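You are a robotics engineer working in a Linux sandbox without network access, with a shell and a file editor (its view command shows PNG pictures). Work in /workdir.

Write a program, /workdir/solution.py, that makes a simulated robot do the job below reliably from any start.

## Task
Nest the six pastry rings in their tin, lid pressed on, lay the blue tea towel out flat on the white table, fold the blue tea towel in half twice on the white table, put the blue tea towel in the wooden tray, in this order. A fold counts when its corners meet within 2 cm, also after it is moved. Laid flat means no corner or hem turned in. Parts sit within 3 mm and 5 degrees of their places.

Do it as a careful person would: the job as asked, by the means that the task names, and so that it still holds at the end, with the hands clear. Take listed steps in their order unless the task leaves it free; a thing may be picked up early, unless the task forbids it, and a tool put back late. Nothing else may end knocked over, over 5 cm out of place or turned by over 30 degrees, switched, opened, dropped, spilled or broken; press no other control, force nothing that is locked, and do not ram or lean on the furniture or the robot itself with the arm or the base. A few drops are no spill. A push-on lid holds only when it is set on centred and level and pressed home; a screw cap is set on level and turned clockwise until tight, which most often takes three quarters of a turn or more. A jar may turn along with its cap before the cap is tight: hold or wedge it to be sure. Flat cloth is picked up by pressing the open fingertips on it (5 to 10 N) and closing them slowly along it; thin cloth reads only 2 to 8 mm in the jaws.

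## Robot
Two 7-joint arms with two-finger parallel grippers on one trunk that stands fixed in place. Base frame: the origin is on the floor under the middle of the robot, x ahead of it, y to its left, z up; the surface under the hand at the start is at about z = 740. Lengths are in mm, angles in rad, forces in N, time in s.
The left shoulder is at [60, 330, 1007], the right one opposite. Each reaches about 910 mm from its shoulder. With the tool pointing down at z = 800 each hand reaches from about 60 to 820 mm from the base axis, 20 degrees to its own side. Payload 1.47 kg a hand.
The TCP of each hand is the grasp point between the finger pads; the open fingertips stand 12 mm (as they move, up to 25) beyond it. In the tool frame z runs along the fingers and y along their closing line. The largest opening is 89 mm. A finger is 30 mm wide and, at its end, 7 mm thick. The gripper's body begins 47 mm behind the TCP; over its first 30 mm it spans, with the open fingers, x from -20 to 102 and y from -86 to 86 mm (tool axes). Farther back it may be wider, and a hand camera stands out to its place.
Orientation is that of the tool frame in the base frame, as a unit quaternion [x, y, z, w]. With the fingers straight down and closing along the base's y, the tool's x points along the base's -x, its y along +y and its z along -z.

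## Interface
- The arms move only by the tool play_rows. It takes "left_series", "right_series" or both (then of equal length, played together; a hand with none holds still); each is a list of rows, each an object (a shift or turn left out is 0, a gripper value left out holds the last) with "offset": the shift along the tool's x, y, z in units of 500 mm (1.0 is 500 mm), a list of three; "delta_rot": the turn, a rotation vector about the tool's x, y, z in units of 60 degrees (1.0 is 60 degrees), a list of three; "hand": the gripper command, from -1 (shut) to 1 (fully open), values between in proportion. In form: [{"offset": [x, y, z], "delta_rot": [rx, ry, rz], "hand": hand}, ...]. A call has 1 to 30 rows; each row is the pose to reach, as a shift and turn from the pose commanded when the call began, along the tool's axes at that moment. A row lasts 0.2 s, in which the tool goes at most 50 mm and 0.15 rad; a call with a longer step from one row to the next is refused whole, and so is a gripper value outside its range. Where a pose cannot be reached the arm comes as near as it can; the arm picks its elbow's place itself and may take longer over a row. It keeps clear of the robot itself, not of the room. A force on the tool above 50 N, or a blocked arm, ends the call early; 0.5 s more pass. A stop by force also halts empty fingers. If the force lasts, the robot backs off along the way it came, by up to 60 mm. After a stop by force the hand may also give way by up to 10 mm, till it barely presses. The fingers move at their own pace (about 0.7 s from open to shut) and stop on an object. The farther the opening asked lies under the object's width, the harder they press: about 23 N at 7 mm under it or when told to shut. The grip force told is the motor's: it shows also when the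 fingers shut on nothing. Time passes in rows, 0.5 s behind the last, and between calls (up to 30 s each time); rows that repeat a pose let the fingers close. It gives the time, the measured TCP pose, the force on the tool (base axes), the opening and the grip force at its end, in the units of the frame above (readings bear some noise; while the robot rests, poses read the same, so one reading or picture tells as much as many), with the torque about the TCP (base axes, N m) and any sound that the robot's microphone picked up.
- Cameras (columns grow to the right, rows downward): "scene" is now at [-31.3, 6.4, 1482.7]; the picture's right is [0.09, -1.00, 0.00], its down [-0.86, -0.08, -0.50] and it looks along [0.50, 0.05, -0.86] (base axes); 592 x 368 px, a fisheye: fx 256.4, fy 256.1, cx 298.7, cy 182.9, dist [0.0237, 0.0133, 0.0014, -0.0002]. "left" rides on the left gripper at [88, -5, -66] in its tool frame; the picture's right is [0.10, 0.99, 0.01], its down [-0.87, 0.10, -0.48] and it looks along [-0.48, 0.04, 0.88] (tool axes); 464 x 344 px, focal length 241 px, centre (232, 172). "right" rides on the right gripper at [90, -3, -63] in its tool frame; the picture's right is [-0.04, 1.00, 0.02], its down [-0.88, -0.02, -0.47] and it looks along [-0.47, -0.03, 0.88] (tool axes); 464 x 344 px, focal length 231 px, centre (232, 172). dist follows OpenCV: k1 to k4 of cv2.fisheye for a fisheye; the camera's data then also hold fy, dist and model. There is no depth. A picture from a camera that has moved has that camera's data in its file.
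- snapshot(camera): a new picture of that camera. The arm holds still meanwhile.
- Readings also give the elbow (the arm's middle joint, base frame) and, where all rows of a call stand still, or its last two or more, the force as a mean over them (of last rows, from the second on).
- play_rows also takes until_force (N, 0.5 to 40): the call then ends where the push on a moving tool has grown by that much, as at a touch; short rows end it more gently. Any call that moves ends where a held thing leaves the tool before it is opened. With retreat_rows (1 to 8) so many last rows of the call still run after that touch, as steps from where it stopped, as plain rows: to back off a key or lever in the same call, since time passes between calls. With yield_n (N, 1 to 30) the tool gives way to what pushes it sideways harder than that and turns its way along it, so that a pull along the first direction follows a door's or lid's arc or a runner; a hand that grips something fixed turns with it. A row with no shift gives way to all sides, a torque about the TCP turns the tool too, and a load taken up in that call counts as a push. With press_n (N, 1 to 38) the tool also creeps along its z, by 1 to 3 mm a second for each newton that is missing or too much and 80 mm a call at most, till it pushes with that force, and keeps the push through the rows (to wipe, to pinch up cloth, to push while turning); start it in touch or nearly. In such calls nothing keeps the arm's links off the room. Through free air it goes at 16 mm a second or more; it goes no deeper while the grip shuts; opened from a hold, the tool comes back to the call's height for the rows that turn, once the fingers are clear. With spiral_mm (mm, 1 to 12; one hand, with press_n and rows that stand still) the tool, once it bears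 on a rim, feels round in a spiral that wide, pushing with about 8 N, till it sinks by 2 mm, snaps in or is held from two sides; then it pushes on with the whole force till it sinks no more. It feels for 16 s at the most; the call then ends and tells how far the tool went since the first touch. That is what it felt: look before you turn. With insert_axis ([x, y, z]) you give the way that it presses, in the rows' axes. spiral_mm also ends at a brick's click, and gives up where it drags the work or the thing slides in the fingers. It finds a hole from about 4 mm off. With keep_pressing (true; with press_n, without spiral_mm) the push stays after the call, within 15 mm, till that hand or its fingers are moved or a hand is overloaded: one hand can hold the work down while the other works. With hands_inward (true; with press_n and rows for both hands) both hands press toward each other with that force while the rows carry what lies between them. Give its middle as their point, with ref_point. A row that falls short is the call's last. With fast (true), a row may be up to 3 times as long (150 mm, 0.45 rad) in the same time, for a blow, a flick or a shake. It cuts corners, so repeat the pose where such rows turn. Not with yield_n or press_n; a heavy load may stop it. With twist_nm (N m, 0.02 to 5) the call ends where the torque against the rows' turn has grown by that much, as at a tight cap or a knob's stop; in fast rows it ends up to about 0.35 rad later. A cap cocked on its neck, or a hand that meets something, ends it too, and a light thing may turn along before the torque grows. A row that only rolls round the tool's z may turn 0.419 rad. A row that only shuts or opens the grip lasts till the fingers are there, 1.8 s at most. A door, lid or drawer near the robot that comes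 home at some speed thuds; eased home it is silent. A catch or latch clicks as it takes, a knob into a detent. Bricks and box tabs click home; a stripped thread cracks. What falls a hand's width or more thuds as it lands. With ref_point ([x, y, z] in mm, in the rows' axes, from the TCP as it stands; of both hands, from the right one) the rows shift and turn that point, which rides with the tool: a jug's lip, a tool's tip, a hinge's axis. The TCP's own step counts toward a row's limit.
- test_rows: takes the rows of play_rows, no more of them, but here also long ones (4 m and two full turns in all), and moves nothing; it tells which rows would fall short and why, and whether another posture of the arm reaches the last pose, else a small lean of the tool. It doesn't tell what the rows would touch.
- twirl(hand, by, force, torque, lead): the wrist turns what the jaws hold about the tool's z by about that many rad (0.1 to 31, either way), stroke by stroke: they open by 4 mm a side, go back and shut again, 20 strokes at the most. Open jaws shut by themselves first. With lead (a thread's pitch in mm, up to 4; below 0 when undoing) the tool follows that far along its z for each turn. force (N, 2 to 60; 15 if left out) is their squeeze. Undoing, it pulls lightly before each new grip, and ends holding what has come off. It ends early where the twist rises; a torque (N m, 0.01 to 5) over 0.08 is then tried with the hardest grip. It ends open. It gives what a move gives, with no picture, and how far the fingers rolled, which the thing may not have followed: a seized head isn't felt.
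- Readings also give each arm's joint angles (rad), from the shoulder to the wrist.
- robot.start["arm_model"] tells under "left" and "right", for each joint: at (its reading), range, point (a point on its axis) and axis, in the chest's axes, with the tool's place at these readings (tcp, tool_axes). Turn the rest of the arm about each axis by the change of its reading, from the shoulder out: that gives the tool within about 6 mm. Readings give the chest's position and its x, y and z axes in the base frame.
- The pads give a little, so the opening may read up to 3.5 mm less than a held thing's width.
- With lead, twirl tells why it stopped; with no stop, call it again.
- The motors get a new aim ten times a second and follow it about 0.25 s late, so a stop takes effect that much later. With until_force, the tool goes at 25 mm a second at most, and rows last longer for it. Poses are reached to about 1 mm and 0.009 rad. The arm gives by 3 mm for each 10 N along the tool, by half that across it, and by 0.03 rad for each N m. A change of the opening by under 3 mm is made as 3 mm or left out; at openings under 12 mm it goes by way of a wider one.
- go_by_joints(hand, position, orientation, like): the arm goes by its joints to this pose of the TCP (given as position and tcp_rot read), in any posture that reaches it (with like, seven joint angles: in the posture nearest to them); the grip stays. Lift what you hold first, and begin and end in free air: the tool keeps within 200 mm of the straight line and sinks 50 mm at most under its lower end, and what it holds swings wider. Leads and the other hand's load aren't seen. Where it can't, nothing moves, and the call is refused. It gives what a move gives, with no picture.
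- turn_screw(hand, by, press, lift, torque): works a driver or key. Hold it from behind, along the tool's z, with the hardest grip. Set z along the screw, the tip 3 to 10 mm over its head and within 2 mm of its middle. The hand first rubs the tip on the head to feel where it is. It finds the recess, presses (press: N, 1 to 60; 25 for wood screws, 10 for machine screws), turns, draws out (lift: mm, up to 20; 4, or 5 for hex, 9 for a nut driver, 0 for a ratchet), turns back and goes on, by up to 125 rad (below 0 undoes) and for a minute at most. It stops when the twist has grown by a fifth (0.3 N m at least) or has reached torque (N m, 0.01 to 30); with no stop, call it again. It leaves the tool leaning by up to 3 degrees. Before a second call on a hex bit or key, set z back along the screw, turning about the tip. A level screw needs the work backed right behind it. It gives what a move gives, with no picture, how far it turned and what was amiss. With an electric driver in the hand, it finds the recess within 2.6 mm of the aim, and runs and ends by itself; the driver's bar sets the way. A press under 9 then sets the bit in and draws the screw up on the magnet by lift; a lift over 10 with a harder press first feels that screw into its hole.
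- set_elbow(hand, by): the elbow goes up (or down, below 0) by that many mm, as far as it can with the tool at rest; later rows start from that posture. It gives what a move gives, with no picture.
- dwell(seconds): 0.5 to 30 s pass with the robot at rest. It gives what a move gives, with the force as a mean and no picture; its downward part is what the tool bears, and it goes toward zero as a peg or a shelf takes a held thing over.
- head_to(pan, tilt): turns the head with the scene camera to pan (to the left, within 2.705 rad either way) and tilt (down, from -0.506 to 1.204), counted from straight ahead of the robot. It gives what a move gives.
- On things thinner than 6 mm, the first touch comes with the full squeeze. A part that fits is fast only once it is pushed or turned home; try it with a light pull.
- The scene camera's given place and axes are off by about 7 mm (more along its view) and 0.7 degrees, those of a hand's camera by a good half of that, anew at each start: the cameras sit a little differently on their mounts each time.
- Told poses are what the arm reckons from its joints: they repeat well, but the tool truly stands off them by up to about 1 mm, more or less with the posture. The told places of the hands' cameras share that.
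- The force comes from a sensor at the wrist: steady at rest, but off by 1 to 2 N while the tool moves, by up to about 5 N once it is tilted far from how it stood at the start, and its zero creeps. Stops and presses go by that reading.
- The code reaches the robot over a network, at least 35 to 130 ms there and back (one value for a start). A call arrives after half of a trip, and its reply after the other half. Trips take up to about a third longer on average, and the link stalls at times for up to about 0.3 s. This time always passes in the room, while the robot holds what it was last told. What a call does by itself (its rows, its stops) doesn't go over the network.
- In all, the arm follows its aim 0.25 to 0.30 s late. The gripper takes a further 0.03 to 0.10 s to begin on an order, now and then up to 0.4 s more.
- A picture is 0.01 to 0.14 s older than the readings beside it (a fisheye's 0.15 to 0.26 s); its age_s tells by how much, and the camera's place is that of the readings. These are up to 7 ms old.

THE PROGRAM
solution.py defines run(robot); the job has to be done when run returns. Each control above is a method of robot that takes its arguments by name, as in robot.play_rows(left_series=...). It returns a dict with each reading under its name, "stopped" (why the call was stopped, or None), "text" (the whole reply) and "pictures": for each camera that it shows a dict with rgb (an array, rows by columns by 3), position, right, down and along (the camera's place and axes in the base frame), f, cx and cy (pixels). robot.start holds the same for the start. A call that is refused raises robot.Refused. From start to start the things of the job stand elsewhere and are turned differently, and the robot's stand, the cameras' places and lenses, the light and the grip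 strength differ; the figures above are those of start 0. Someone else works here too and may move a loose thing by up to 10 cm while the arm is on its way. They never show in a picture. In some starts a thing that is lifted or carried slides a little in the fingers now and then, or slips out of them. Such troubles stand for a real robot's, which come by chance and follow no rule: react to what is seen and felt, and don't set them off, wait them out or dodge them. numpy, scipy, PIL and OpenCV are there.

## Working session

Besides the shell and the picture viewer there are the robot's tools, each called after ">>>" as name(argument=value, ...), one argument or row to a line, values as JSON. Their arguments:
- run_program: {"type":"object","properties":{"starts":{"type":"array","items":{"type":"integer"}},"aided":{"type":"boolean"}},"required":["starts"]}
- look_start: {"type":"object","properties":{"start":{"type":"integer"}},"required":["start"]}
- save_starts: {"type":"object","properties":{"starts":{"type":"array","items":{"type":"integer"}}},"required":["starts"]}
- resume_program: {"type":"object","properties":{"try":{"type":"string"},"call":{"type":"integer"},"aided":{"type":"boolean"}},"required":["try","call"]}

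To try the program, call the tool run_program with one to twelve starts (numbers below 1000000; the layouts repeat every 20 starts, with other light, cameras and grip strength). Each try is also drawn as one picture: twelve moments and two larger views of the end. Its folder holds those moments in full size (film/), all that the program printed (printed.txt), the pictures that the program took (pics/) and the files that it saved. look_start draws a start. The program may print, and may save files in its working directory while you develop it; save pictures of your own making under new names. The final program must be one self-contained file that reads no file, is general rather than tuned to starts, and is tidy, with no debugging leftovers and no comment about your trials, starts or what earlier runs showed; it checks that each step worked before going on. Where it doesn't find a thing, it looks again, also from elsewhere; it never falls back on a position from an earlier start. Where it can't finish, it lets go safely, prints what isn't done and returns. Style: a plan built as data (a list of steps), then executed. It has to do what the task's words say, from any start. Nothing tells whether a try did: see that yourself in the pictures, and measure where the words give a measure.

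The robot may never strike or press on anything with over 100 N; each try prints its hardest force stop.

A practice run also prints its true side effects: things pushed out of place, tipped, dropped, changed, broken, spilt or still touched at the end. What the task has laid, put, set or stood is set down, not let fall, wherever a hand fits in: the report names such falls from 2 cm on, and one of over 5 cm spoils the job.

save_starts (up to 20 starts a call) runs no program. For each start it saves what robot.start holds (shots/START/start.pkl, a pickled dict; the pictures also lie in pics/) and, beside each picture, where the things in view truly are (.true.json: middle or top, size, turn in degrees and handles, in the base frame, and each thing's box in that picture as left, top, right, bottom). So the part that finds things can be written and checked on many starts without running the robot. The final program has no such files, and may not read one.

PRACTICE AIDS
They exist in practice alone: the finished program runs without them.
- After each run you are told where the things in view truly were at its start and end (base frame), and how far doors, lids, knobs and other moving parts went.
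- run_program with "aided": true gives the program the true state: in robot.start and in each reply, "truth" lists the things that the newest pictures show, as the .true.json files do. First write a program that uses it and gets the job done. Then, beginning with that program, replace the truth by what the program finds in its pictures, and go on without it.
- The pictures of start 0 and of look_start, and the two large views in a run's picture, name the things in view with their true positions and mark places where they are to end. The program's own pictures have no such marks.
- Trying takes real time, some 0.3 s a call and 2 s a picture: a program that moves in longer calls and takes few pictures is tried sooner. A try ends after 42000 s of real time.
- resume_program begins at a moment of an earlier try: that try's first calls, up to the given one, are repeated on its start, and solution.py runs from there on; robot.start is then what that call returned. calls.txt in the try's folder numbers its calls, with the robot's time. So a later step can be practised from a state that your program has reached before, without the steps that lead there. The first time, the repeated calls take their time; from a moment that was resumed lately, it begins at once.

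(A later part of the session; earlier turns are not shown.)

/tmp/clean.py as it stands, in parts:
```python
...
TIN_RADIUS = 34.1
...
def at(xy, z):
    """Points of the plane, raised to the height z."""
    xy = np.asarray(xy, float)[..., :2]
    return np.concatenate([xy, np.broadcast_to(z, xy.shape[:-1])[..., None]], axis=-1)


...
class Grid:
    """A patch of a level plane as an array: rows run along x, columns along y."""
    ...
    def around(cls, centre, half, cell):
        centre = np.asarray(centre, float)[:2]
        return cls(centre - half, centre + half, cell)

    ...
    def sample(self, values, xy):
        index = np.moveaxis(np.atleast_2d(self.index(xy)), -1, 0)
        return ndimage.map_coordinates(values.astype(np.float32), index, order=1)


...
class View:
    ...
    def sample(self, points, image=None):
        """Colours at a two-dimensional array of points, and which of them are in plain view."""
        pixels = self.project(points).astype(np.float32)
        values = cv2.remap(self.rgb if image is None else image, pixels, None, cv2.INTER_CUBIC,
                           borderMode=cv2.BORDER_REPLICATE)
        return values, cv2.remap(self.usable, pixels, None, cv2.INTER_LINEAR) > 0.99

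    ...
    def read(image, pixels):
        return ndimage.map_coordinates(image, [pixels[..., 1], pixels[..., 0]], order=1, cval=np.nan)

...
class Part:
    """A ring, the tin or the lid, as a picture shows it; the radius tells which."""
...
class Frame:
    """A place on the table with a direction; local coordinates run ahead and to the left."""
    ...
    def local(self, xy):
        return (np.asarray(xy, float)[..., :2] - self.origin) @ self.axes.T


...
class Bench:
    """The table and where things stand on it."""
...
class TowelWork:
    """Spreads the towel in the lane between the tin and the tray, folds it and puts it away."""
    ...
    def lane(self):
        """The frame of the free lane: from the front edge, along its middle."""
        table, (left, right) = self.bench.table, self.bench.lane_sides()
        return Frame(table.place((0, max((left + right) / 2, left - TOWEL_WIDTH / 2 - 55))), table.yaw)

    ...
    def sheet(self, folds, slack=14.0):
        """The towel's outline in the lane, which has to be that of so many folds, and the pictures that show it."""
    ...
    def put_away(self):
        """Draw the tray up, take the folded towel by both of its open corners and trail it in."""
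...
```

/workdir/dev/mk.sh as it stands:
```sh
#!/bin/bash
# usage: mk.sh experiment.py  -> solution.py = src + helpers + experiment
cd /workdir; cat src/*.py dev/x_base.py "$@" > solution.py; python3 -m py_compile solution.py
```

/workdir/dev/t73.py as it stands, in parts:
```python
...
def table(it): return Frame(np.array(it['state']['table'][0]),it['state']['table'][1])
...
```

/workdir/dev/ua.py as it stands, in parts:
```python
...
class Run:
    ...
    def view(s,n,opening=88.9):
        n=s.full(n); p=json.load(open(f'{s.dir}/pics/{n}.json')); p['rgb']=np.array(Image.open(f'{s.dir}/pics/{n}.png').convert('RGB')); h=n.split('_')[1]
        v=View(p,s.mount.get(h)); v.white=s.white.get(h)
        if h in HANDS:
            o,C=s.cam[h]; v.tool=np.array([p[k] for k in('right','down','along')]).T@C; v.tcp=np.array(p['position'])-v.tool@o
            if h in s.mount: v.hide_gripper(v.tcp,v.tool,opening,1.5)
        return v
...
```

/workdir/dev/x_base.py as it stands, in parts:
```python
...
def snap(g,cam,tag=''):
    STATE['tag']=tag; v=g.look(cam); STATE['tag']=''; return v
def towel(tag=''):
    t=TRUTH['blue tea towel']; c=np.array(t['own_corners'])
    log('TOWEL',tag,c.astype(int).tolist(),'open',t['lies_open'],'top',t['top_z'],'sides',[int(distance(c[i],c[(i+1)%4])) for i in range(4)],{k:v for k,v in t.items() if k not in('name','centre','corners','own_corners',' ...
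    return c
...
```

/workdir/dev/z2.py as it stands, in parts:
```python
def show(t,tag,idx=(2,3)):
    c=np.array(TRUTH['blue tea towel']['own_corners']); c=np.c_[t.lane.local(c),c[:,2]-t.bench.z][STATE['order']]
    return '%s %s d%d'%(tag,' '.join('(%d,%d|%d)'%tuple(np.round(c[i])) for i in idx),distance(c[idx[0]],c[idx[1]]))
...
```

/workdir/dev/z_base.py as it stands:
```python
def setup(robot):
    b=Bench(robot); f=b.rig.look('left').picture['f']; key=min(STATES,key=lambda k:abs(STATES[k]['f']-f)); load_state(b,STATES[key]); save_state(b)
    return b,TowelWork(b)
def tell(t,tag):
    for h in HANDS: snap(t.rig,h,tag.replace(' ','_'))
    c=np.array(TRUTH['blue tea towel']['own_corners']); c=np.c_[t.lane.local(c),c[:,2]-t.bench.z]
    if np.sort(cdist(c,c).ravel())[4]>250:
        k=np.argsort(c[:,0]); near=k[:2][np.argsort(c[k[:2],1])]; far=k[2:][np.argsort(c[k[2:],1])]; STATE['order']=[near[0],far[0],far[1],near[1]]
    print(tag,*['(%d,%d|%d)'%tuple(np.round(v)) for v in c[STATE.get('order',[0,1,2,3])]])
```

View /workdir/view/a.png

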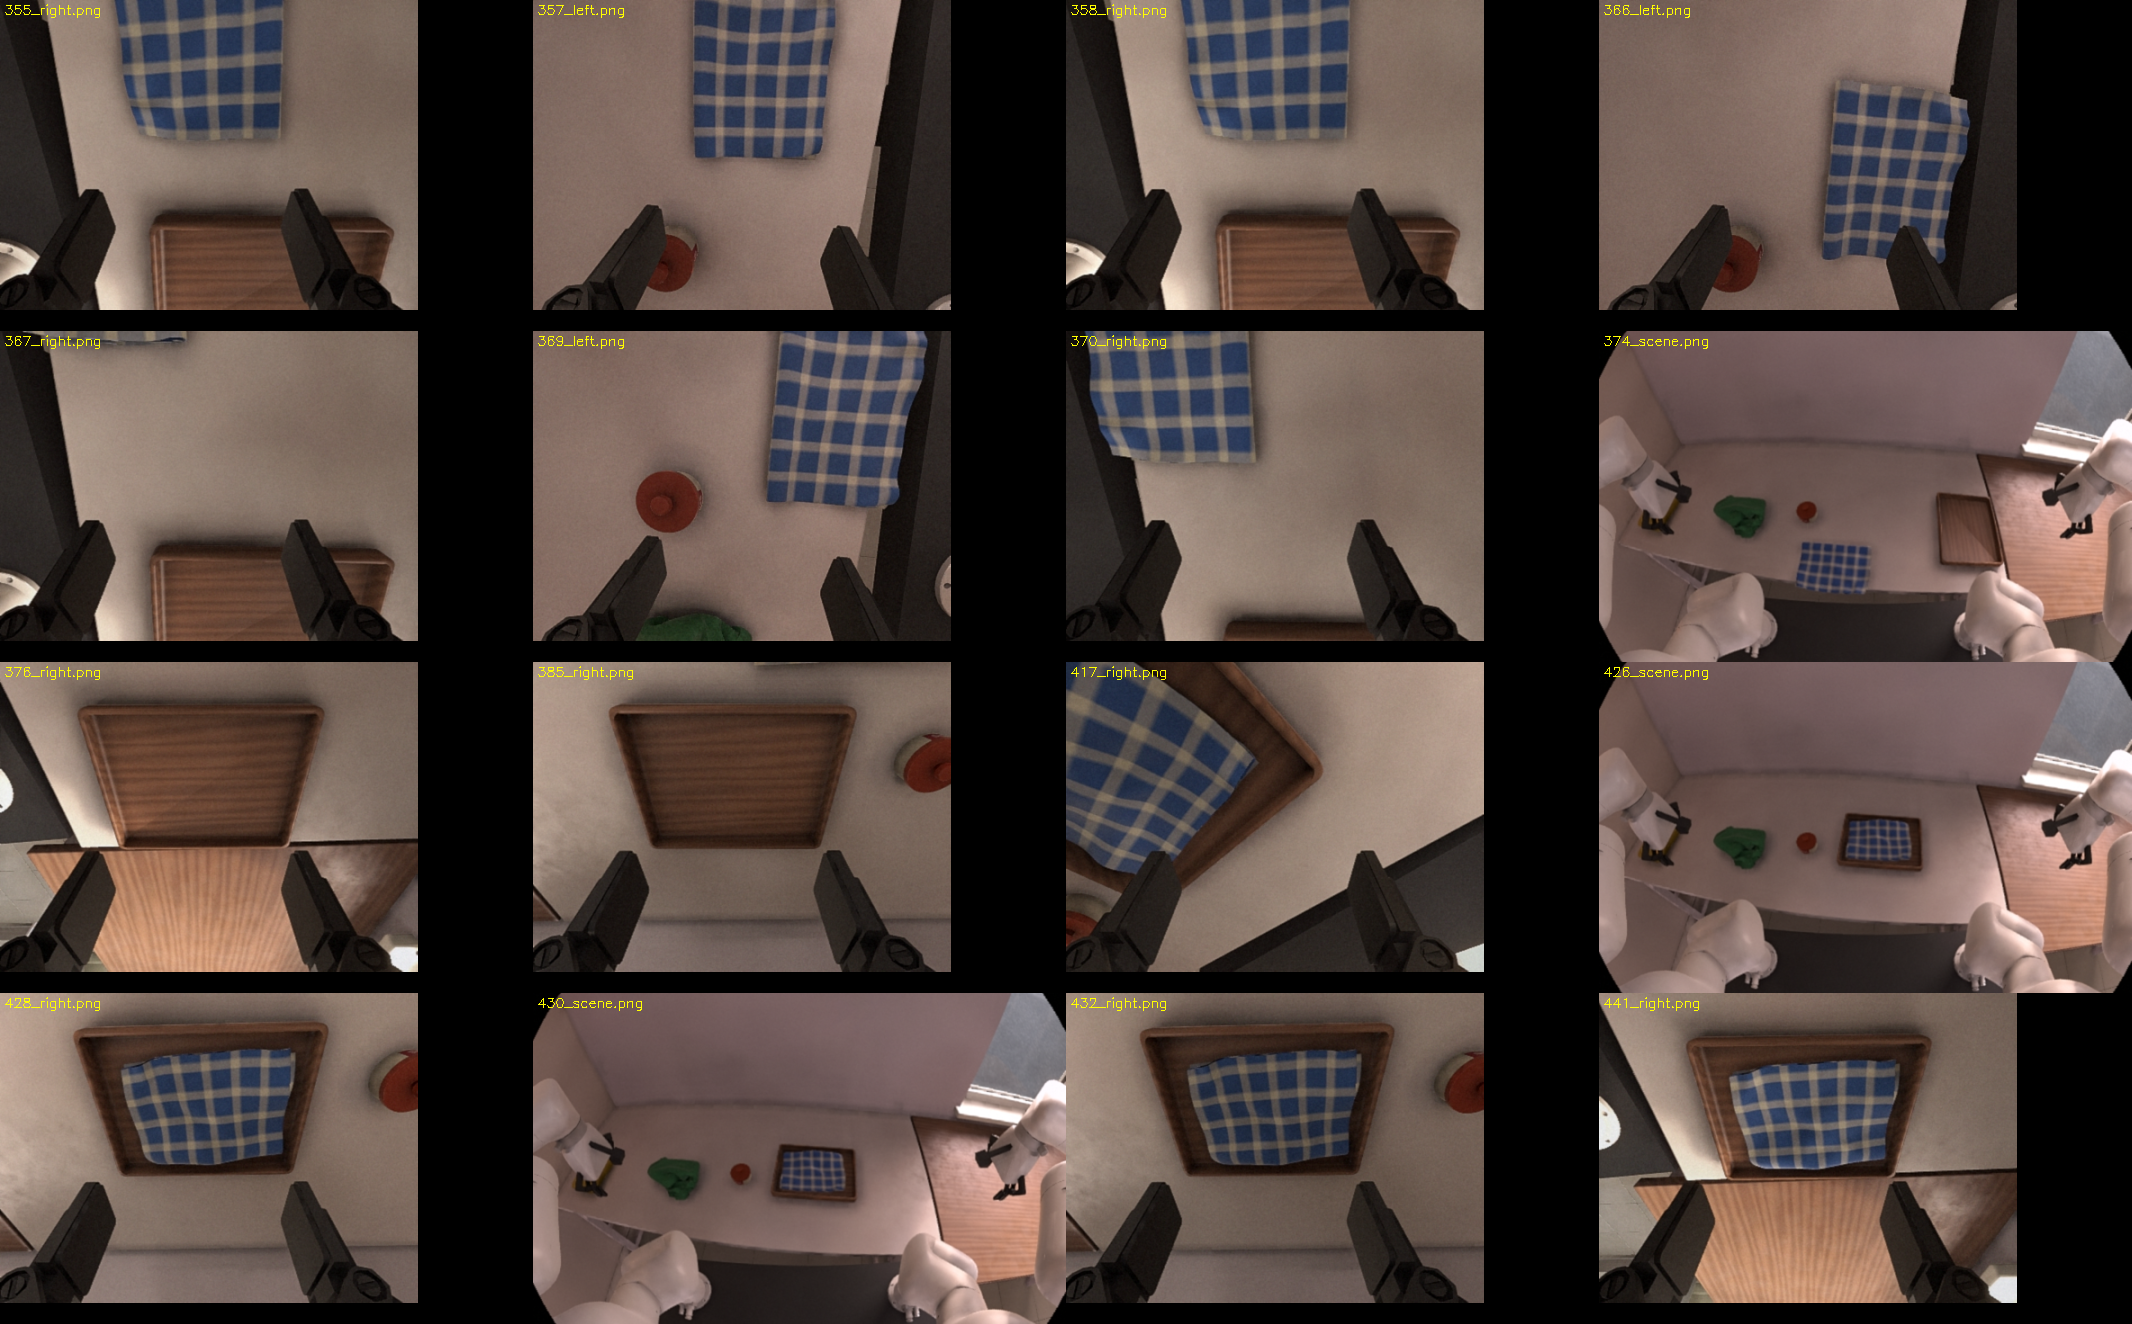

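```bash
cd /workdir && for d in runs/140_start* runs/133_start* runs/111_start*; do echo -n "${d:5}: "; grep "< clasp" $d/log.txt | sed 's/.*-> //; s/\[.*\] //' | tr '\n' ' '; echo; done; python - <<'E'
L=[l.split() for l in open('/workdir/runs/142_start241/calls.txt')]
L=[l for l in L if l[0].isdigit()]
t=0; out=[]
for l in L:
    if int(l[0])>295: out.append('%s%s%.1f'%(l[0]+':',{'play_rows':'','snapshot':'S','set_elbow':'E','go_by_joints':'G'}.get(l[3],l[3]),float(l[1])-t))
    t=float(l[1])
print(' '.join(out))
E
cat dev/z_base.py dev/states133.py | cut -c1-300; cat dev/ua.py | head -60; cat src/50_bench.py
```

```text
140_start224: (88.80, 2.80) (88.40, 4.00) (4.40, 4.00) 
140_start229: (88.80, 3.60) (88.80, 4.00) (5.60, 4.00) 
140_start233: (88.50, 2.80) (88.50, 4.50) (4.80, 3.90) 
140_start235: (88.90, 3.60) (88.90, 3.90) (88.40, 3.60) 
140_start316: (88.40, 2.80) (88.40, 4.40) (6.00, 4.40) 
140_start317: (88.90, 3.90) (88.40, 4.40) (4.70, 3.90) 
140_start318: (88.80, 2.80) (88.30, 4.80) (5.20, 4.10) 
140_start319: (89.00, 2.90) (89.00, 6.70) (5.10, 4.80) 
140_start320: (88.80, 2.70) (88.80, 4.10) (4.30, 4.10) 
140_start321: (88.70, 3.60) (88.70, 4.40) (6.50, 4.10) 
140_start322: (88.90, 2.90) (88.60, 4.30) (4.30, 4.00) 
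140_start323: (88.80, 3.20) (88.80, 6.00) (6.00, 4.40) 
133_start213: (88.70, 3.60) (88.40, 4.90) (5.20, 4.00) 
133_start214: (88.80, 2.80) (88.30, 5.20) (4.80, 4.30) 
133_start217: (88.80, 2.80) (88.40, 4.80) (4.80, 4.40) 
133_start219: (88.80, 2.60) (88.40, 5.30) (5.90, 5.00) 
133_start304: 
133_start305: (88.90, 3.30) (88.40, 4.40) (4.80, 4.40) 
133_start306: (88.70, 2.80) (88.30, 4.70) (4.30, 3.70) 
133_start307: (88.70, 2.70) (88.40, 4.80) (5.30, 4.40) 
133_start308: (88.50, 2.80) (88.90, 5.20) (5.90, 4.50) 
133_start309: (88.60, 2.90) (88.60, 4.30) (4.70, 4.00) 
133_start310: (88.30, 2.70) (88.30, 6.50) (5.10, 5.10) 
133_start311: (88.30, 3.20) (88.30, 4.50) (4.80, 4.00) 
111_start150: (88.30, 2.90) (88.80, 5.30) (5.50, 4.80) 
111_start153: (88.80, 2.70) (88.80, 6.50) (5.10, 4.30) 
111_start158: (88.80, 4.00) (88.40, 6.40) (5.20, 4.40) 
111_start159: (88.70, 2.50) (88.30, 4.70) (5.30, 4.30) 
111_start160: (88.30, 2.80) (88.30, 5.20) (5.20, 4.10) 
111_start164: (88.90, 3.30) (88.90, 4.40) (4.40, 4.40) 
111_start167: (88.40, 2.90) (88.40, 6.10) (6.10, 4.30) 
111_start169: (88.30, 3.10) (88.80, 4.30) (6.50, 4.30) 
111_start171: (88.90, 2.90) (88.90, 4.40) (4.40, 4.40) 
111_start174: 
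111_start175: (88.90, 3.10) (88.50, 4.70) (5.90, 4.30) 
111_start181: (88.70, 4.10) (88.70, 4.40) (5.10, 4.40) 
296:2.4 297:1.2 298:1.8 299:1.6 300:E1.0 301:2.4 302:2.4 303:2.8 304:1.2 305:1.2 306:E1.1 307:S0.0 308:2.8 309:3.2 310:2.0 311:1.0 312:4.8 313:S0.1 314:S0.0 315:1.2 316:S0.0 317:S0.1 318:3.2 319:E1.1 320:3.7 321:5.7 322:0.9 323:3.6 324:S0.1 325:S0.0 326:2.3 327:S0.0 328:S0.1 329:4.2 330:G1.8 331:E1.1 332:S0.0 333:3.0 334:S0.0 335:4.4 336:1.6 337:1.2 338:6.6 339:1.0 340:1.0 341:1.0 342:4.0 343:S0.0 344:6.2 345:E1.0 346:E1.5 347:1.8 348:E1.0 349:1.8 350:1.5 351:2.2 352:2.3 353:4.0 354:2.2 355:0.8 356:1.8 357:2.3 358:3.0 359:2.2 360:0.8 361:4.0 362:E1.1 363:6.4 364:1.6 365:1.0 366:1.8 367:1.2 368:2.7 369:2.5 370:2.8 371:1.2 372:1.1 373:S0.1 374:2.8 375:2.8 376:1.6 377:1.0 378:5.3 379:G1.8 380:G4.1 381:S0.0 382:4.8 383:S0.1 384:4.5 385:S0.0 386:4.8 387:S0.1 388:4.2 389:1.6 390:1.2 391:7.5 392:1.1 393:1.2 394:1.1 395:4.0 396:S0.0 397:2.4 398:E0.9 399:S0.1 400:2.8 401:S0.0 402:2.5 403:E1.0 404:S0.2 405:3.5 406:S0.1 407:2.4
def setup(robot):
    b=Bench(robot); f=b.rig.look('left').picture['f']; key=min(STATES,key=lambda k:abs(STATES[k]['f']-f)); load_state(b,STATES[key]); save_state(b)
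    return b,TowelWork(b)
def tell(t,tag):
    for h in HANDS: snap(t.rig,h,tag.replace(' ','_'))
    c=np.array(TRUTH['blue tea towel']['own_corners']); c=np.c_[t.lane.local(c),c[:,2]-t.bench.z]
    if np.sort(cdist(c,c).ravel())[4]>250:
        k=np.argsort(c[:,0]); near=k[:2][np.argsort(c[k[:2],1])]; far=k[2:][np.argsort(c[k[2:],1])]; STATE['order']=[near[0],far[0],far[1],near[1]]
    print(tag,*['(%d,%d|%d)'%tuple(np.round(v)) for v in c[STATE.get('order',[0,1,2,3])]])
STATES={213: {'z': 747.6413601349979, 'table': ([292.0, 0.0], -0.07853981633974483), 'tray': ([461.20047950407974, -381.4743528423618], 0.15418682992022684), 'tin': [565.7889722297602, 197.57566640871133], 'mount': {'left': [3.0868924300606966, -1.6502283818946213, -3.0678831713311614, -0.0003959305
"""offline access to the pictures of an unaided run"""
import json,glob,pickle,os,sys
from PIL import Image
exec(''.join(open(f).read() for f in sorted(glob.glob('/workdir/src/*.py'))))
class Run:
    def __init__(s,name,z):
        r,st=name.split('_'); s.dir=f'/workdir/runs/{r}_start{st}'; s.z=z
        start=pickle.load(open(f'/workdir/shots/{st}/start.pkl','rb'))
        s.cam={}
        for h in HANDS:
            A=Rotation.from_quat(start[h+'_tcp_rot']).as_matrix(); p=start['pictures'][h]
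            s.cam[h]=((np.array(p['position'])-start[h+'_position'])@A, np.array([p[k] for k in('right','down','along')])@A)
        s.names=[os.path.basename(f)[:-4] for f in sorted(glob.glob(s.dir+'/pics/*.png'),key=lambda f:int(os.path.basename(f).split('_')[0]))]
        s.names=[n for n in s.names if not n.startswith('000')]
        s.snaps=[int(l.split()[0]) for l in open(s.dir+'/calls.txt') if 'snapshot' in l]
        s.mount={}; s.white={}
        c=s.dir.replace('/runs/','/dev/cache_')+'.pkl'
        if os.path.exists(c): s.mount,s.white,t=pickle.load(open(c,'rb'))
        else:
            for h,n in (('left',s.names[3]),('right',s.names[4])):
                v=s.view(n); s.mount[h],sh=fit_mount(v,v.tcp,v.tool,88.9)
            vs={h:[s.view(n) for n in s.names[5:17] if h in n] for h in HANDS}
            s.white={h:np.median([table_white(v) for v in vs[h]],axis=0) for h in HANDS}
            t=find_front_edge(vs['left']+vs['right'],z); t=(t.origin,t.yaw)
            pickle.dump((s.mount,s.white,t),open(c,'wb'))
        s.table=Frame(*t)
    def full(s,n): return n if isinstance(n,str) else next(x for x in s.names if int(x.split('_')[0])==n)
    def call(s,n): return s.snaps[s.names.index(s.full(n))]
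    def view(s,n,opening=88.9):
        n=s.full(n); p=json.load(open(f'{s.dir}/pics/{n}.json')); p['rgb']=np.array(Image.open(f'{s.dir}/pics/{n}.png').convert('RGB')); h=n.split('_')[1]
        v=View(p,s.mount.get(h)); v.white=s.white.get(h)
        if h in HANDS:
            o,C=s.cam[h]; v.tool=np.array([p[k] for k in('right','down','along')]).T@C; v.tcp=np.array(p['position'])-v.tool@o
            if h in s.mount: v.hide_gripper(v.tcp,v.tool,opening,1.5)
        return v
ZS={200:740,201:749,202:744,203:744,204:740,205:741,206:736,207:749,208:736,209:749,210:745,211:737.5,212:742,213:748,214:744,215:737,216:733,217:743,218:730,219:741,220:732,221:740,222:740,223:744}
# ---------------------------------------------------------------- getting to know the table

SWEEPS = ((90, 240), (170, 350), (20, 290))  # depths behind the front edge at which the hands look
CLEAR = 115.0  # a TCP this far over the table passes over everything on it
TRUNK_ROOM = 205.0  # a TCP this far ahead passes the trunk


class Bench:
    """The table and where things stand on it."""

    def __init__(self, robot):
        self.rig = Rig(robot)
        self.z = ROUGH_TABLE_Z
        self.grid = Grid((150, -750), (1050, 750), 5.0)
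        self.cloth = np.zeros(self.grid.shape, bool)
        self.table = self.tray = self.tin = None
        self.parts = []

    def travel(self, goals, **options):
        """Go to these poses over the things on the table."""
        ways = {}
        for hand, goal in goals.items():
            ways[hand] = np.array([self.rig.aim[hand], goal, goal])
            ways[hand][:2, [0, 2]] = np.maximum(ways[hand][:2, [0, 2]], (TRUNK_ROOM, self.z + CLEAR))
        if not self.rig.move(ways, **options):
            raise Stuck("an arm did not get to its place")

    def park(self, *hands):
        goals = {hand: pose((250, 480 * SIDE[hand]), 1080, SIDE[hand] * np.pi / 2) for hand in hands}
        if any(distance(self.rig.aim[hand][:3], goals[hand][:3]) > 20 for hand in hands):
            self.travel(goals, opening=OPEN)
            self.rig.relax(hands)

    def sweep(self, depths):
        """Pictures from both hands as they pass along the table."""
        views = {hand: [] for hand in HANDS}
        for depth, way in zip(depths, (1, -1)):
            for middle in (155, 5, -145)[::way]:
                self.rig.move({hand: reaching(hand, self.table.place((depth, middle + 175 * SIDE[hand])),
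                                              self.z + 175, SIDE[hand] * np.pi / 2) for hand in HANDS}, hold=1)
                for hand in HANDS:
                    views[hand].append(self.rig.look(hand))
        return views

    def calibrate(self):
        """Find how the hand cameras sit, from their own fingers against the table."""
        fits = {hand: [] for hand in HANDS}
        for depth, middle in ((90, 155), (90, 5), (180, 80), (240, -60)):
            self.travel({hand: pose(self.table.place((depth, middle + 175 * SIDE[hand])), self.z + 200,
                                    SIDE[hand] * np.pi / 2) for hand in HANDS}, opening=OPEN)
            for hand in HANDS:
                view = self.rig.look(hand)
                fits[hand].append(fit_mount(view, self.rig.position(hand), self.rig.axes(hand), self.rig.opening(hand)))
                self.rig.mount[hand] = max(fits[hand], key=lambda fit: fit[1])[0]
            if all(max(share for _, share in fits[hand]) > 0.9 for hand in HANDS):
                break

    def note(self, views):
        """Take stock of the parts and of the cloths in a sweep's pictures."""
        parts, votes = [], np.zeros(self.grid.shape)
        for view in views["left"] + views["right"]:
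            below = view.position[:2] + 110 * unit(view.axes[2, :2])
            parts += spot_parts(view, Grid.around(below, 230, 1.0), self.z)
            red, blue = view.tints()
            dyed, seen = view.sample(at(self.grid.xy, self.z + 20), np.maximum(blue, 0) - red)
            votes += np.where(dyed > 0.22, 1.0, -1.0) * seen
        self.parts = [part for part in distinct(parts) if self.table.local(part.centre)[0] > -20]
        self.cloth = ndimage.binary_opening(ndimage.binary_closing(votes > 0, iterations=3), iterations=2)
        self.cloth &= self.table.local(self.grid.xy)[..., 0] > 30

    def off_tray(self, xy):
        return (np.abs(self.tray.local(xy)) - np.divide(TRAY_SIZE, 2)).max(axis=-1)

    def lane_sides(self):
        """Where the free lane between the tin and the tray ends, on the left and on the right."""
        return (self.table.local(self.tin.centre)[1] - LID_RADIUS,
                self.table.local(self.tray.place(rectangle(TRAY_SIZE)))[:, 1].max())

    def room(self, xy, without=None):
        """How far places lie from the cloths, the tray and the parts."""
        xy = np.asarray(xy)
        gaps = [self.grid.sample(ndimage.distance_transform_edt(~self.cloth) * self.grid.cell, xy), self.off_tray(xy)]
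        gaps += [np.linalg.norm(xy - part.centre, axis=-1) - part.radius for part in self.parts if part is not without]
        return np.min(gaps, axis=0)

    def bare_spot(self, near):
        """A free place on the table that both hands reach."""
        xy = self.grid.xy.reshape(-1, 2)
        stretch = np.max([np.linalg.norm(xy - SHOULDER[hand], axis=1) for hand in HANDS], axis=0)
        room = np.minimum(self.room(xy), self.table.local(xy)[:, 0] - 10)
        effort = 0.05 * np.linalg.norm(xy - near, axis=1) + np.maximum(stretch - EASY_REACH + 20, 0)
        return xy[np.argmax(np.minimum(room, 70) - effort)]

    def touch_table(self):
        rig, spot = self.rig, self.bare_spot(self.table.place((150, 0)))
        self.park("right")
        self.travel({"left": tips_at(spot, self.z + 30, np.pi / 2)}, opening=0)
        for rise, step in ((0, 2.5), (4, 1.0)):
            rig.shift(["left"], z=rise)
            if rig.go("left", tips_at(spot, self.z - 25, np.pi / 2), step=step, until_force=3):
                raise Stuck("the table was not felt")
        felt = rig.position("left")[2] - fingertip(0)
        if abs(felt - self.z) > 18:
            raise Stuck("something lay where the table was to be felt")
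        self.z = felt

    def find_tray(self):
        """Find the tray, roughly from the head and then closely from the right hand; gives the close picture."""
        guesses = [Frame(self.table.place((depth, side)), self.table.yaw + yaw) for depth in range(140, 540, 20)
                   for side in range(-800, 200, 20) for yaw in np.arange(-0.3, 1.9, 0.15)]
        self.park(*HANDS)
        return self.look_at_tray(find_tray(self.rig.look("scene"), self.z, guesses)[0])

    def look_at_tray(self, expected):
        stand = expected.place((0, 70))
        yaw = within_wrist("right", stand, expected.yaw - np.pi / 2)
        self.travel({"right": reaching("right", stand, self.z + 230, yaw)}, hold=1, opening=OPEN)
        view = self.rig.look("right")
        guesses = [Frame(origin, expected.yaw) for origin in Grid.around(expected.origin, 25, 25).xy.reshape(-1, 2)]
        tray, score = find_tray(view, self.z, guesses)
        if score < 0.4:
            raise Stuck("the tray was not found")
        self.tray = tray
        return view

    def explore(self):
        self.rig.call("head_to", pan=0.0, tilt=0.9)
        self.park(*HANDS)
        self.table = find_front_edge([self.rig.look("scene")], self.z)
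        self.find_tray()
        self.calibrate()
        views = self.sweep(SWEEPS[0])
        self.rig.white = {hand: np.median([table_white(view) for view in views[hand]], axis=0) for hand in HANDS}
        self.note(views)
        self.touch_table()
        self.table = find_front_edge(views["left"] + views["right"], self.z)
        self.note(views)
```

>>> save_starts(
  starts=[241],
)

```text
shots/241: start.pkl, pics/000_scene.true.json, pics/000_right.true.json, pics/000_left.true.json
```

```bash
cd /workdir && cat > dev/u7.py <<'E'
exec(open('/workdir/dev/ua.py').read())
r=Run('142_241',743.0)
s=dict(z=743.0,table=(r.table.origin.tolist(),float(r.table.yaw)),tray=([425.,-375.],float(np.radians(-6))),tin=[486.,219.],mount={h:m.tolist() for h,m in r.mount.items()},white={h:m.tolist() for h,m in r.white.items()},f=r.view(369).picture['f'])
open('dev/states142.py','w').write('STATES=%r\n'%{241:s})
class B: pass
b=Bench.__new__(Bench); b.z=743.; b.table=r.table; b.tray=Frame(np.array(s['tray'][0]),s['tray'][1]); b.tin=Part(np.array(s['tin']),TIN_RADIUS,1); b.rig=None
t=TowelWork(b); t.survey=lambda *a:[r.view(369),r.view(370)]
sh,_=t.sheet(2,20); print(r.table.origin,r.table.yaw,t.lane.origin,sh.corners.round(1).tolist(),t.lane.local(sh.corners).round(),sh.flaw)
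g=Grid.around(sh.corners.mean(0),170,0.5); ims=[]
for n in (366,369,370):
    im=r.view(n).sample(at(g.xy,746))[0].copy()
    for c in sh.corners: im[np.linalg.norm(g.xy-c,axis=-1)<2]=(255,0,0)
    im[np.abs(r.table.local(g.xy)[...,0])<0.4]=(0,255,0); ims.append(im*1.4)
show(ims,3)
E
python dev/u7.py
```

```text
[212.   0.] -0.06981317007977318 [210.65775572 -19.19498755] [[189.4, -2.1], [351.5, -19.5], [365.2, 218.0], [202.3, 225.1]] [[-22.  16.]
 [140.   9.]
 [138. 247.]
 [-25. 243.]] 6.362262508491222Traceback (most recent call last):
  File "/workdir/dev/u7.py", line 14, in <module>
    show(ims,3)
    ^^^^
NameError: name 'show' is not defined
```

View /workdir/view/a.png

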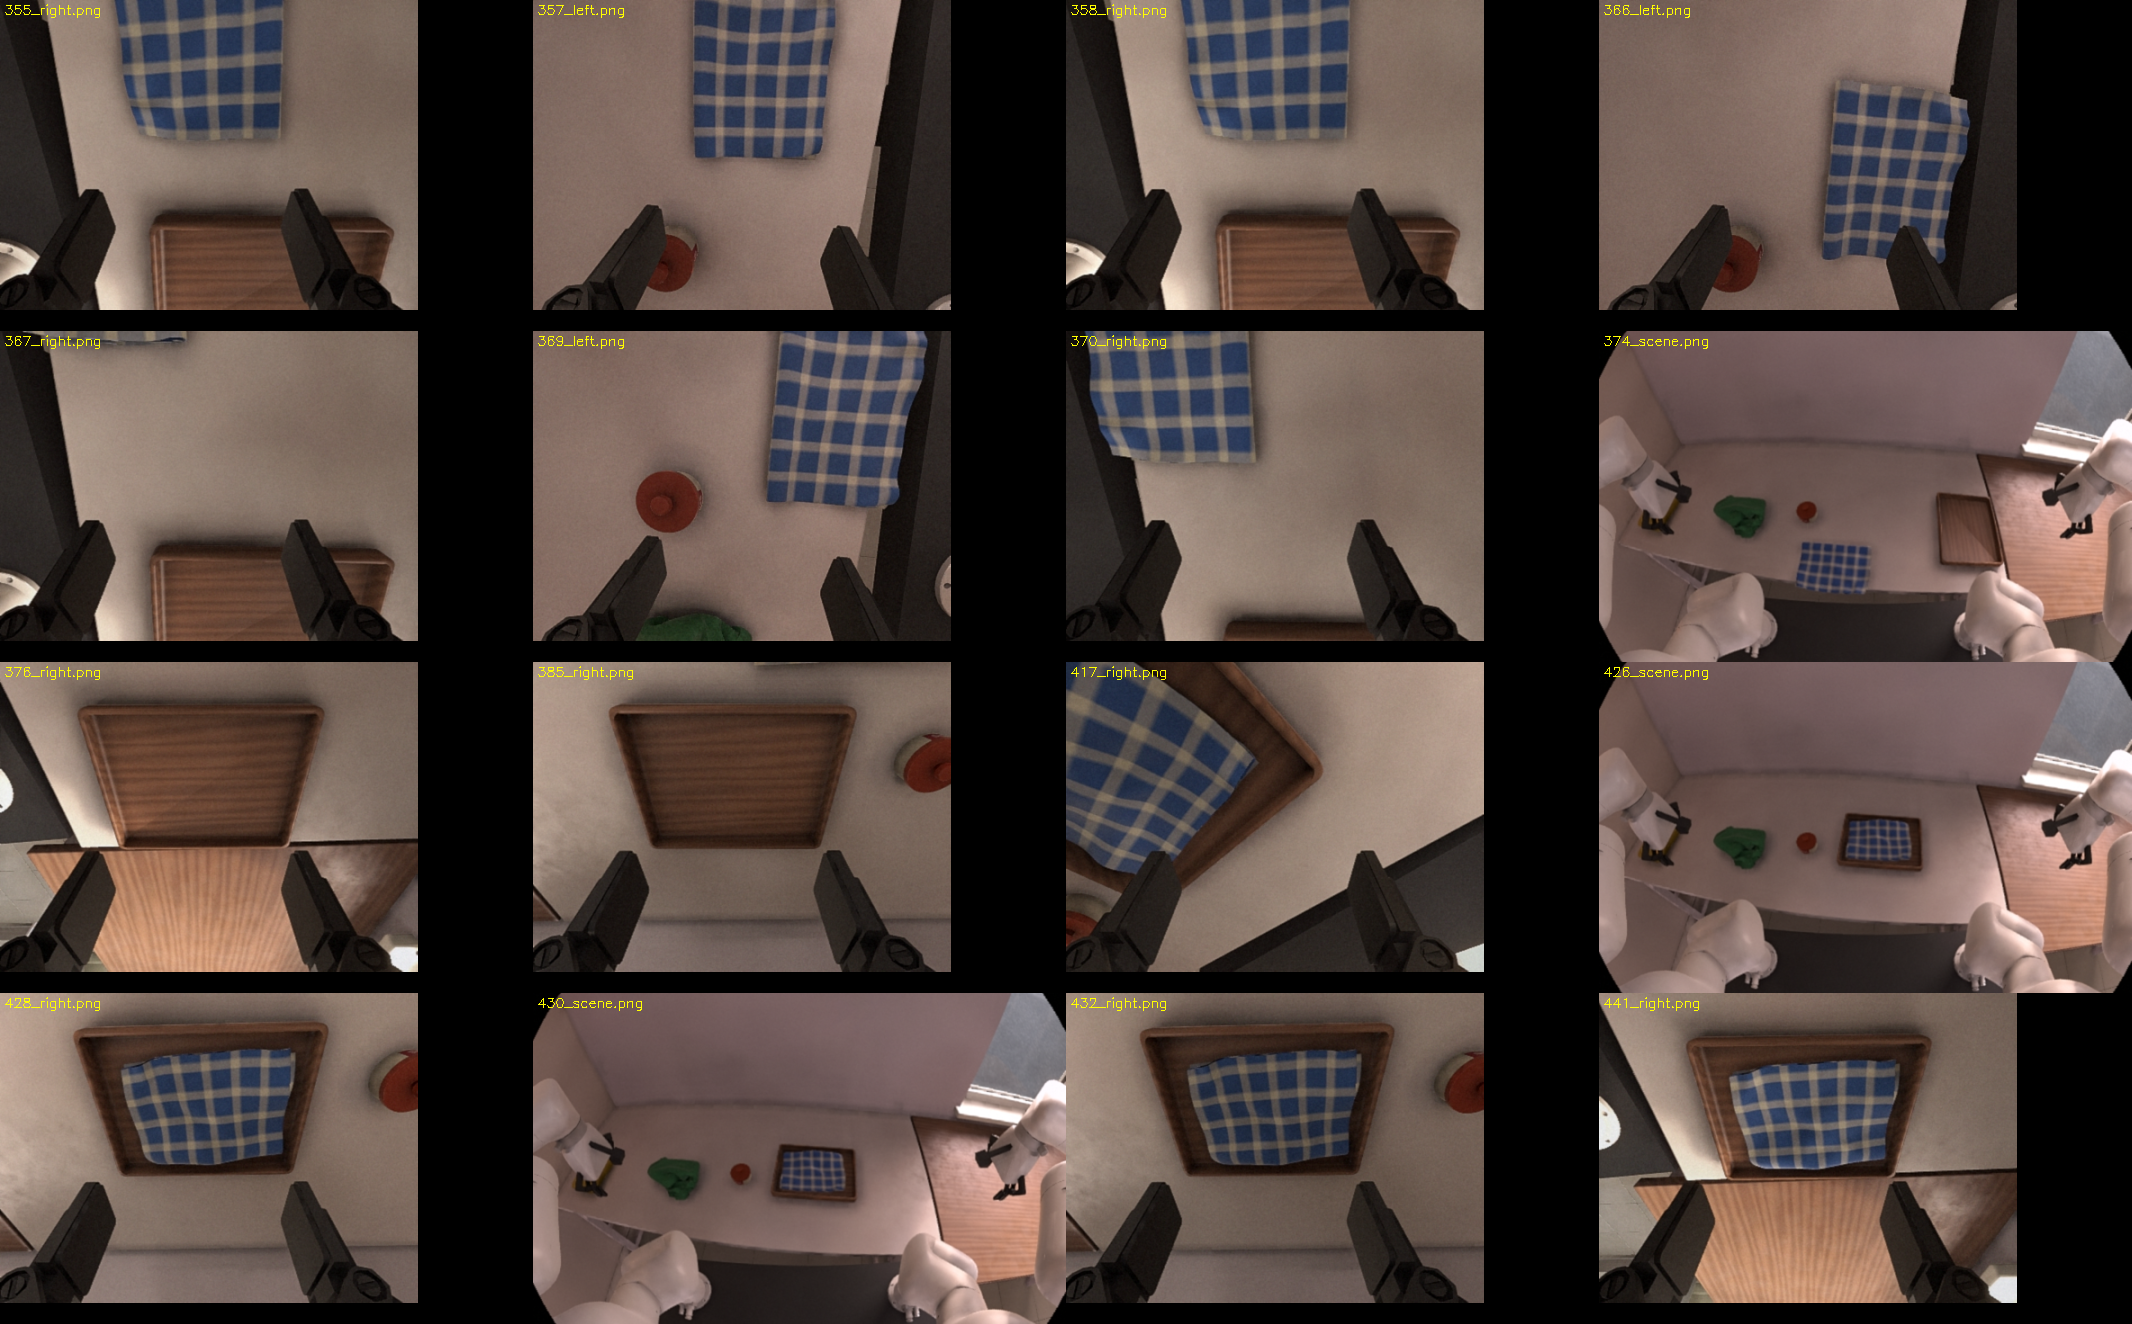

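```bash
cd /workdir && cat > dev/z41.py <<'E'
def run(robot):
    b,t=setup(robot)
    C=np.array([[189.4,-2.1],[351.5,-19.5],[365.2,218.0],[202.3,225.1]])
    snap(t.rig,'scene','begin'); towel('begin')
    t.slide_to_edge=lambda *a:C; ft=b.find_tray; b.find_tray=lambda:None
    def st(*route): b.tray=route[-1]
    t.slide_tray=st
    _press=t.hands.press
    class End(Exception): pass
    def stop(*a,**k): raise End
    t.hands.press=stop
    try: t.put_away()
    except End: pass
    tell(t,'end')
E
bash dev/mk.sh dev/y_base.py dev/states142.py dev/z_base.py dev/z41.py; cat src/35_arms.py
```

```text
# ---------------------------------------------------------------- what the arms can do


def wrist_from(hand, tool):
    """Where the tool's wrist is, from this hand's shoulder."""
    return tool[:3] - WRIST_LENGTH * tool_axes(tool)[:, 2] - at(SHOULDER[hand], SHOULDER_Z)


def arm_slack(hand, tool, bend=1):
    """How much farther the arm could stretch, with its wrist bent down (1) or turned over (-1)."""
    wrist = wrist_from(hand, tool)
    crank = unit(np.cross(tool_axes(tool)[:, 2], [-wrist[1], wrist[0], 0]))
    return ARM_LENGTH - float(np.linalg.norm(wrist - bend * WRIST_CRANK * crank))


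def shoulder_room(tool):
    return min(np.linalg.norm(wrist_from(hand, tool)) for hand in HANDS) - LEAST_REACH


def tips_at(xy, z, yaw, lean=(0.0, 0.0), opening=0.0):
    """The pose that puts the middle between the fingertips at a place."""
    tool = pose(xy, z, yaw, lean)
    tool[:3] -= fingertip(opening) * tool_axes(tool)[:, 2]
    return tool


def reaching(hand, xy, z, yaw, lean=(0.0, 0.0), bend=1):
    """Like tips_at, with the fingers leaning outward, or back from the shoulders, as far as it takes to get there."""
    cramped = shoulder_room(tips_at(xy, z, yaw, lean)) < 0
    way = heading(np.pi) if cramped else unit(np.subtract(xy[:2], SHOULDER[hand]))
    tools = [tips_at(xy, z, yaw, lean + extra * way) for extra in np.arange(0, 1.3, 0.025)]
    return max(tools, key=lambda tool: min(shoulder_room(tool) if cramped else arm_slack(hand, tool, bend), 0.0))


def within_wrist(hand, xy, yaw):
    """The nearest yaw that the wrist can take at this place."""
    middle = bearing(np.subtract(xy[:2], SHOULDER[hand])) + SIDE[hand] * np.pi
    return float(np.clip(yaw, middle - WRIST_RANGE, middle + WRIST_RANGE))


def yaw_choices(hand, xy, yaw, period=np.pi):
    """The yaws that are the same to the jaws and that the wrist can take."""
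    yaws = yaw + period * np.arange(-round(12 / period), round(12 / period) + 1)
    return [choice for choice in yaws if within_wrist(hand, xy, choice) == choice]
```

>>> resume_program(
  try="142_start241",
  call=343,
  aided=true,
)

```text
start 241: the program ran to its end; ended at 623 s after 26 calls; force stops 0; side effects: none; picture: runs/144_start241/film.png
truly, at the start (base frame, mm): smallest pastry ring middle [216.0, -105.0, 758.0], turned 157.0 degrees; very small pastry ring middle [342.0, 108.0, 758.0], turned 133.0 degrees; small pastry ring middle [484.0, 111.0, 758.0], turned -119.0 degrees; medium pastry ring middle [306.0, -34.0, 758.0], turned 166.0 degrees; large pastry ring middle [354.0, 206.0, 758.0], turned -99.0 degrees; largest pastry ring middle [328.0, -202.0, 758.0], turned -94.0 degrees; tin lid middle [383.0, 297.0, 757.0], turned -33.0 degrees; blue tea towel middle [469.0, -25.0, 768.0], its own corners [[562.0, 70.0, 745.0], [576.0, -19.0, 744.0], [366.0, -115.0, 744.0], [527.0, 20.0, 786.0]], 18% lying open; white table top [580.0, 320.0, 743.0], turned -94.0 degrees; linen tray top [425.0, -375.0, 749.0], turned -96.0 degrees; ring tin middle [486.0, 218.0, 762.0], turned -150.0 degrees; green t-shirt middle [484.0, 508.0, 772.0], its own corners (two of the hem, then the upper outer ends) [[531.0, 447.0, 745.0], [446.0, 490.0, 744.0], [551.0, 562.0, 744.0], [532.0, 521.0, 780.0]], the middle of its top edge [522.0, 530.0, 772.0], 22% lying open; wooden tray middle [425.0, -375.0, 758.0], turned -96.0 degrees
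truly, at the end (base frame, mm): tin lid middle [486.0, 219.0, 787.0], turned -33.0 degrees; blue tea towel middle [514.0, -48.0, 753.0], its own corners [[429.0, -150.0, 757.0], [441.0, -158.0, 750.0], [428.0, -151.0, 750.0], [428.0, -152.0, 756.0]], 26% lying open; white table top [580.0, 320.0, 743.0], turned -94.0 degrees; linen tray top [507.0, -56.0, 749.0], turned -5.0 degrees; ring tin middle [486.0, 219.0, 762.0], turned -150.0 degrees; wooden tray middle [507.0, -56.0, 758.0], turned -5.0 degrees; green t-shirt middle [484.0, 508.0, 772.0], its own corners (two of the hem, then the upper outer ends) [[531.0, 447.0, 745.0], [446.0, 490.0, 744.0], [551.0, 562.0, 744.0], [532.0, 521.0, 780.0]], the middle of its top edge [522.0, 530.0, 772.0], 22% lying open
end (227,-115|14) (239,-122|7) (226,-116|7) (226,-117|13)
```

```bash
cd /workdir && cat src/*.py > solution.py && cmp solution.py dev/solution_142.py && echo "clean build restored"; grep -v "^chest\|^head\|^right hand out\|^left hand out\|^STATE" runs/144_start241/log.txt | cut -c1-260; python dev/cl.py 144_241:0:40
```

```text
clean build restored
  #1 snap 1 left
  #2 snap 2 scene
TOWEL begin [[192, 3, 750], [208, -6, 744], [196, 3, 744], [195, 4, 748]] open 0.25 top 763.0 sides [19, 15, 4, 3] {}
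  #3 play 27  t=581 real 6.1    ('l', [269.0, 232.6, 961.1], [0.4, 0.9, 0.4], 88.4) ('r', [252.1, -20.0, 961.7], [0.0, -1.2, -0.1], 88.4)
  #4 set_ 0 {'hand': 'left', 'by': 200} t=582 real 1.0  REACH elbow: [-98.9, 237.9, 1241.1]
right_position: [252.3, -19.9, 961.5]
right_tcp_rot: [0.931, -0.034, 0.011, -0.362]
right_contact_force: [0.2, -0.6, -0.4]
right_wrist_t  ('l', [269.2, 232.9, 961.2], [0.3, 1.2, 0.6], 88.4)
  #5 set_ 0 {'hand': 'right', 'by': 200} t=584 real 1.6  REACH bow: [-21.1, -462.9, 1261.1]
  #6 play 3  t=585 real 1.3    ('l', [240.6, 235.7, 860.7], [0.4, 1.4, 0.7], 88.4) ('r', [222.8, -17.9, 861.7], [0.2, -0.1, 0.1], 88.4)
  #7 set_ 0 {'hand': 'right', 'by': 200} t=586 real 0.9  REACH lbow: [82.0, -416.0, 1290.9]
  #8 play 6  t=588 real 1.6    ('r', [195.3, 5.9, 790.9], [0.2, -0.4, -0.1], 88.4)
  #9 play 9 {'until_force': 5} t=590 real 2.2    ('r', [192.0, 6.2, 747.8], [0.0, -0.5, 0.0], 88.4)
  #10 play 13  t=593 real 9.5    ('r', [198.7, 56.8, 789.2], [0.3, -0.8, -0.5], 88.4)
  #11 play 8  t=596 real 13.3    ('r', [196.8, 17.3, 770.7], [0.1, 1.0, 5.6], 4.4)
< clasp (., right, [189.4, -2.1], -1) -> [193.8, -2.4] (88.40, 4.40)
  #12 play 1  t=596 real 5.0    ('r', [197.5, 29.6, 772.0], [-0.3, -1.4, 1.8], 4.0)
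  #13 play 6  t=598 real 11.7    ('l', [211.7, 215.2, 790.2], [0.2, 1.3, 1.0], 88.4)
  #14 play 9 {'until_force': 5} t=601 real 16.4    ('l', [204.6, 215.3, 750.2], [0.4, 1.3, 0.4], 88.4)
  #15 play 12  t=604 real 19.5    ('l', [208.0, 163.9, 787.6], [-0.2, 1.4, 0.2], 88.4)
  #16 play 8  t=606 real 18.9    ('l', [213.6, 204.3, 767.8], [-0.7, -2.5, 5.8], 4.8)
< clasp (., left, [202.3, 225.1], 1) -> [209.7, 224.6] (4.80, 4.00)
  #17 play 1  t=607 real 9.2    ('l', [213.2, 191.5, 770.5], [0.3, 2.2, 2.7], 4.4)
  #18 play 17  t=611 real 32.0    ('l', [380.7, 175.3, 984.7], [-0.3, 0.5, 0.1], 4.0) ('r', [371.0, 24.1, 983.5], [0.2, -0.2, -0.3], 4.0)
  #19 set_ 0 {'hand': 'left', 'by': 200} t=612 real 7.7  REACH elbow: [-27.0, 308.9, 1290.8]
right_position: [371.0, 24.2, 983.3]
right_tcp_rot: [0.969, -0.033, 0.008, -0.243]
right_contact_force: [0.2, -0.4, -0.2]
right_wrist_to  ('l', [380.8, 175.3, 984.5], [-0.4, 0.5, 0.3], 4.0)
  #20 play 29  t=618 real 47.5    ('l', [461.1, 30.1, 810.7], [0.1, 0.3, 0.7], 4.0) ('r', [450.3, -121.9, 808.7], [0.1, 0.4, 0.1], 4.0)
  #21 play 5  t=620 real 12.7    ('l', [441.5, 33.2, 787.1], [-0.1, -0.6, 1.4], 4.0) ('r', [430.4, -122.7, 785.9], [0.6, 0.3, 0.6], 4.0)
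  #22 play 1  t=621 real 8.6    ('l', [441.5, 33.3, 787.1], [-0.2, 0.5, 0.3], 30.0) ('r', [430.4, -122.8, 785.9], [0.1, -0.3, 0.4], 30.0)
  #23 play 2  t=622 real 6.5    ('l', [443.6, 66.4, 821.1], [-0.6, 0.8, 0.7], 70.0) ('r', [427.9, -155.9, 819.5], [0.0, -0.6, -0.2], 70.0)
  #24 play 3  t=623 real 1.5    ('l', [465.2, 94.8, 875.7], [-0.4, 0.6, 0.1], 70.0) ('r', [446.6, -187.2, 873.8], [0.2, -0.4, -0.6], 70.0)
  #25 snap 3 left
  #26 snap 4 right
144_241
3 put_awa (-20,21|7) (-4,13|1) (-16,21|1) (-17,22|5) g19
10 clasp (-10,33|43) (0,22|27) (-10,35|34) (-9,35|38) g21
11 clasp (-2,23|42) (5,23|30) (-7,30|32) (-5,27|37) g13
12 put_awa (-2,35|43) (5,36|33) (-7,42|33) (-4,39|38) g13
16 clasp (-2,36|44) (5,38|34) (-7,43|34) (-4,40|38) g12
17 put_awa (-2,35|43) (5,36|33) (-7,42|33) (-4,39|38) g13
18 put_awa (170,46|258) (176,39|240) (166,50|247) (168,48|252) g20
20 put_awa (259,-94|83) (265,-103|66) (255,-90|72) (257,-92|77) g20
21 put_awa (239,-96|61) (245,-104|44) (235,-93|49) (238,-94|55) g19
22 put_awa (241,-102|53) (247,-116|31) (237,-101|44) (239,-101|48) g26
23 put_awa (227,-115|14) (239,-122|7) (226,-116|7) (226,-117|13) g16
```

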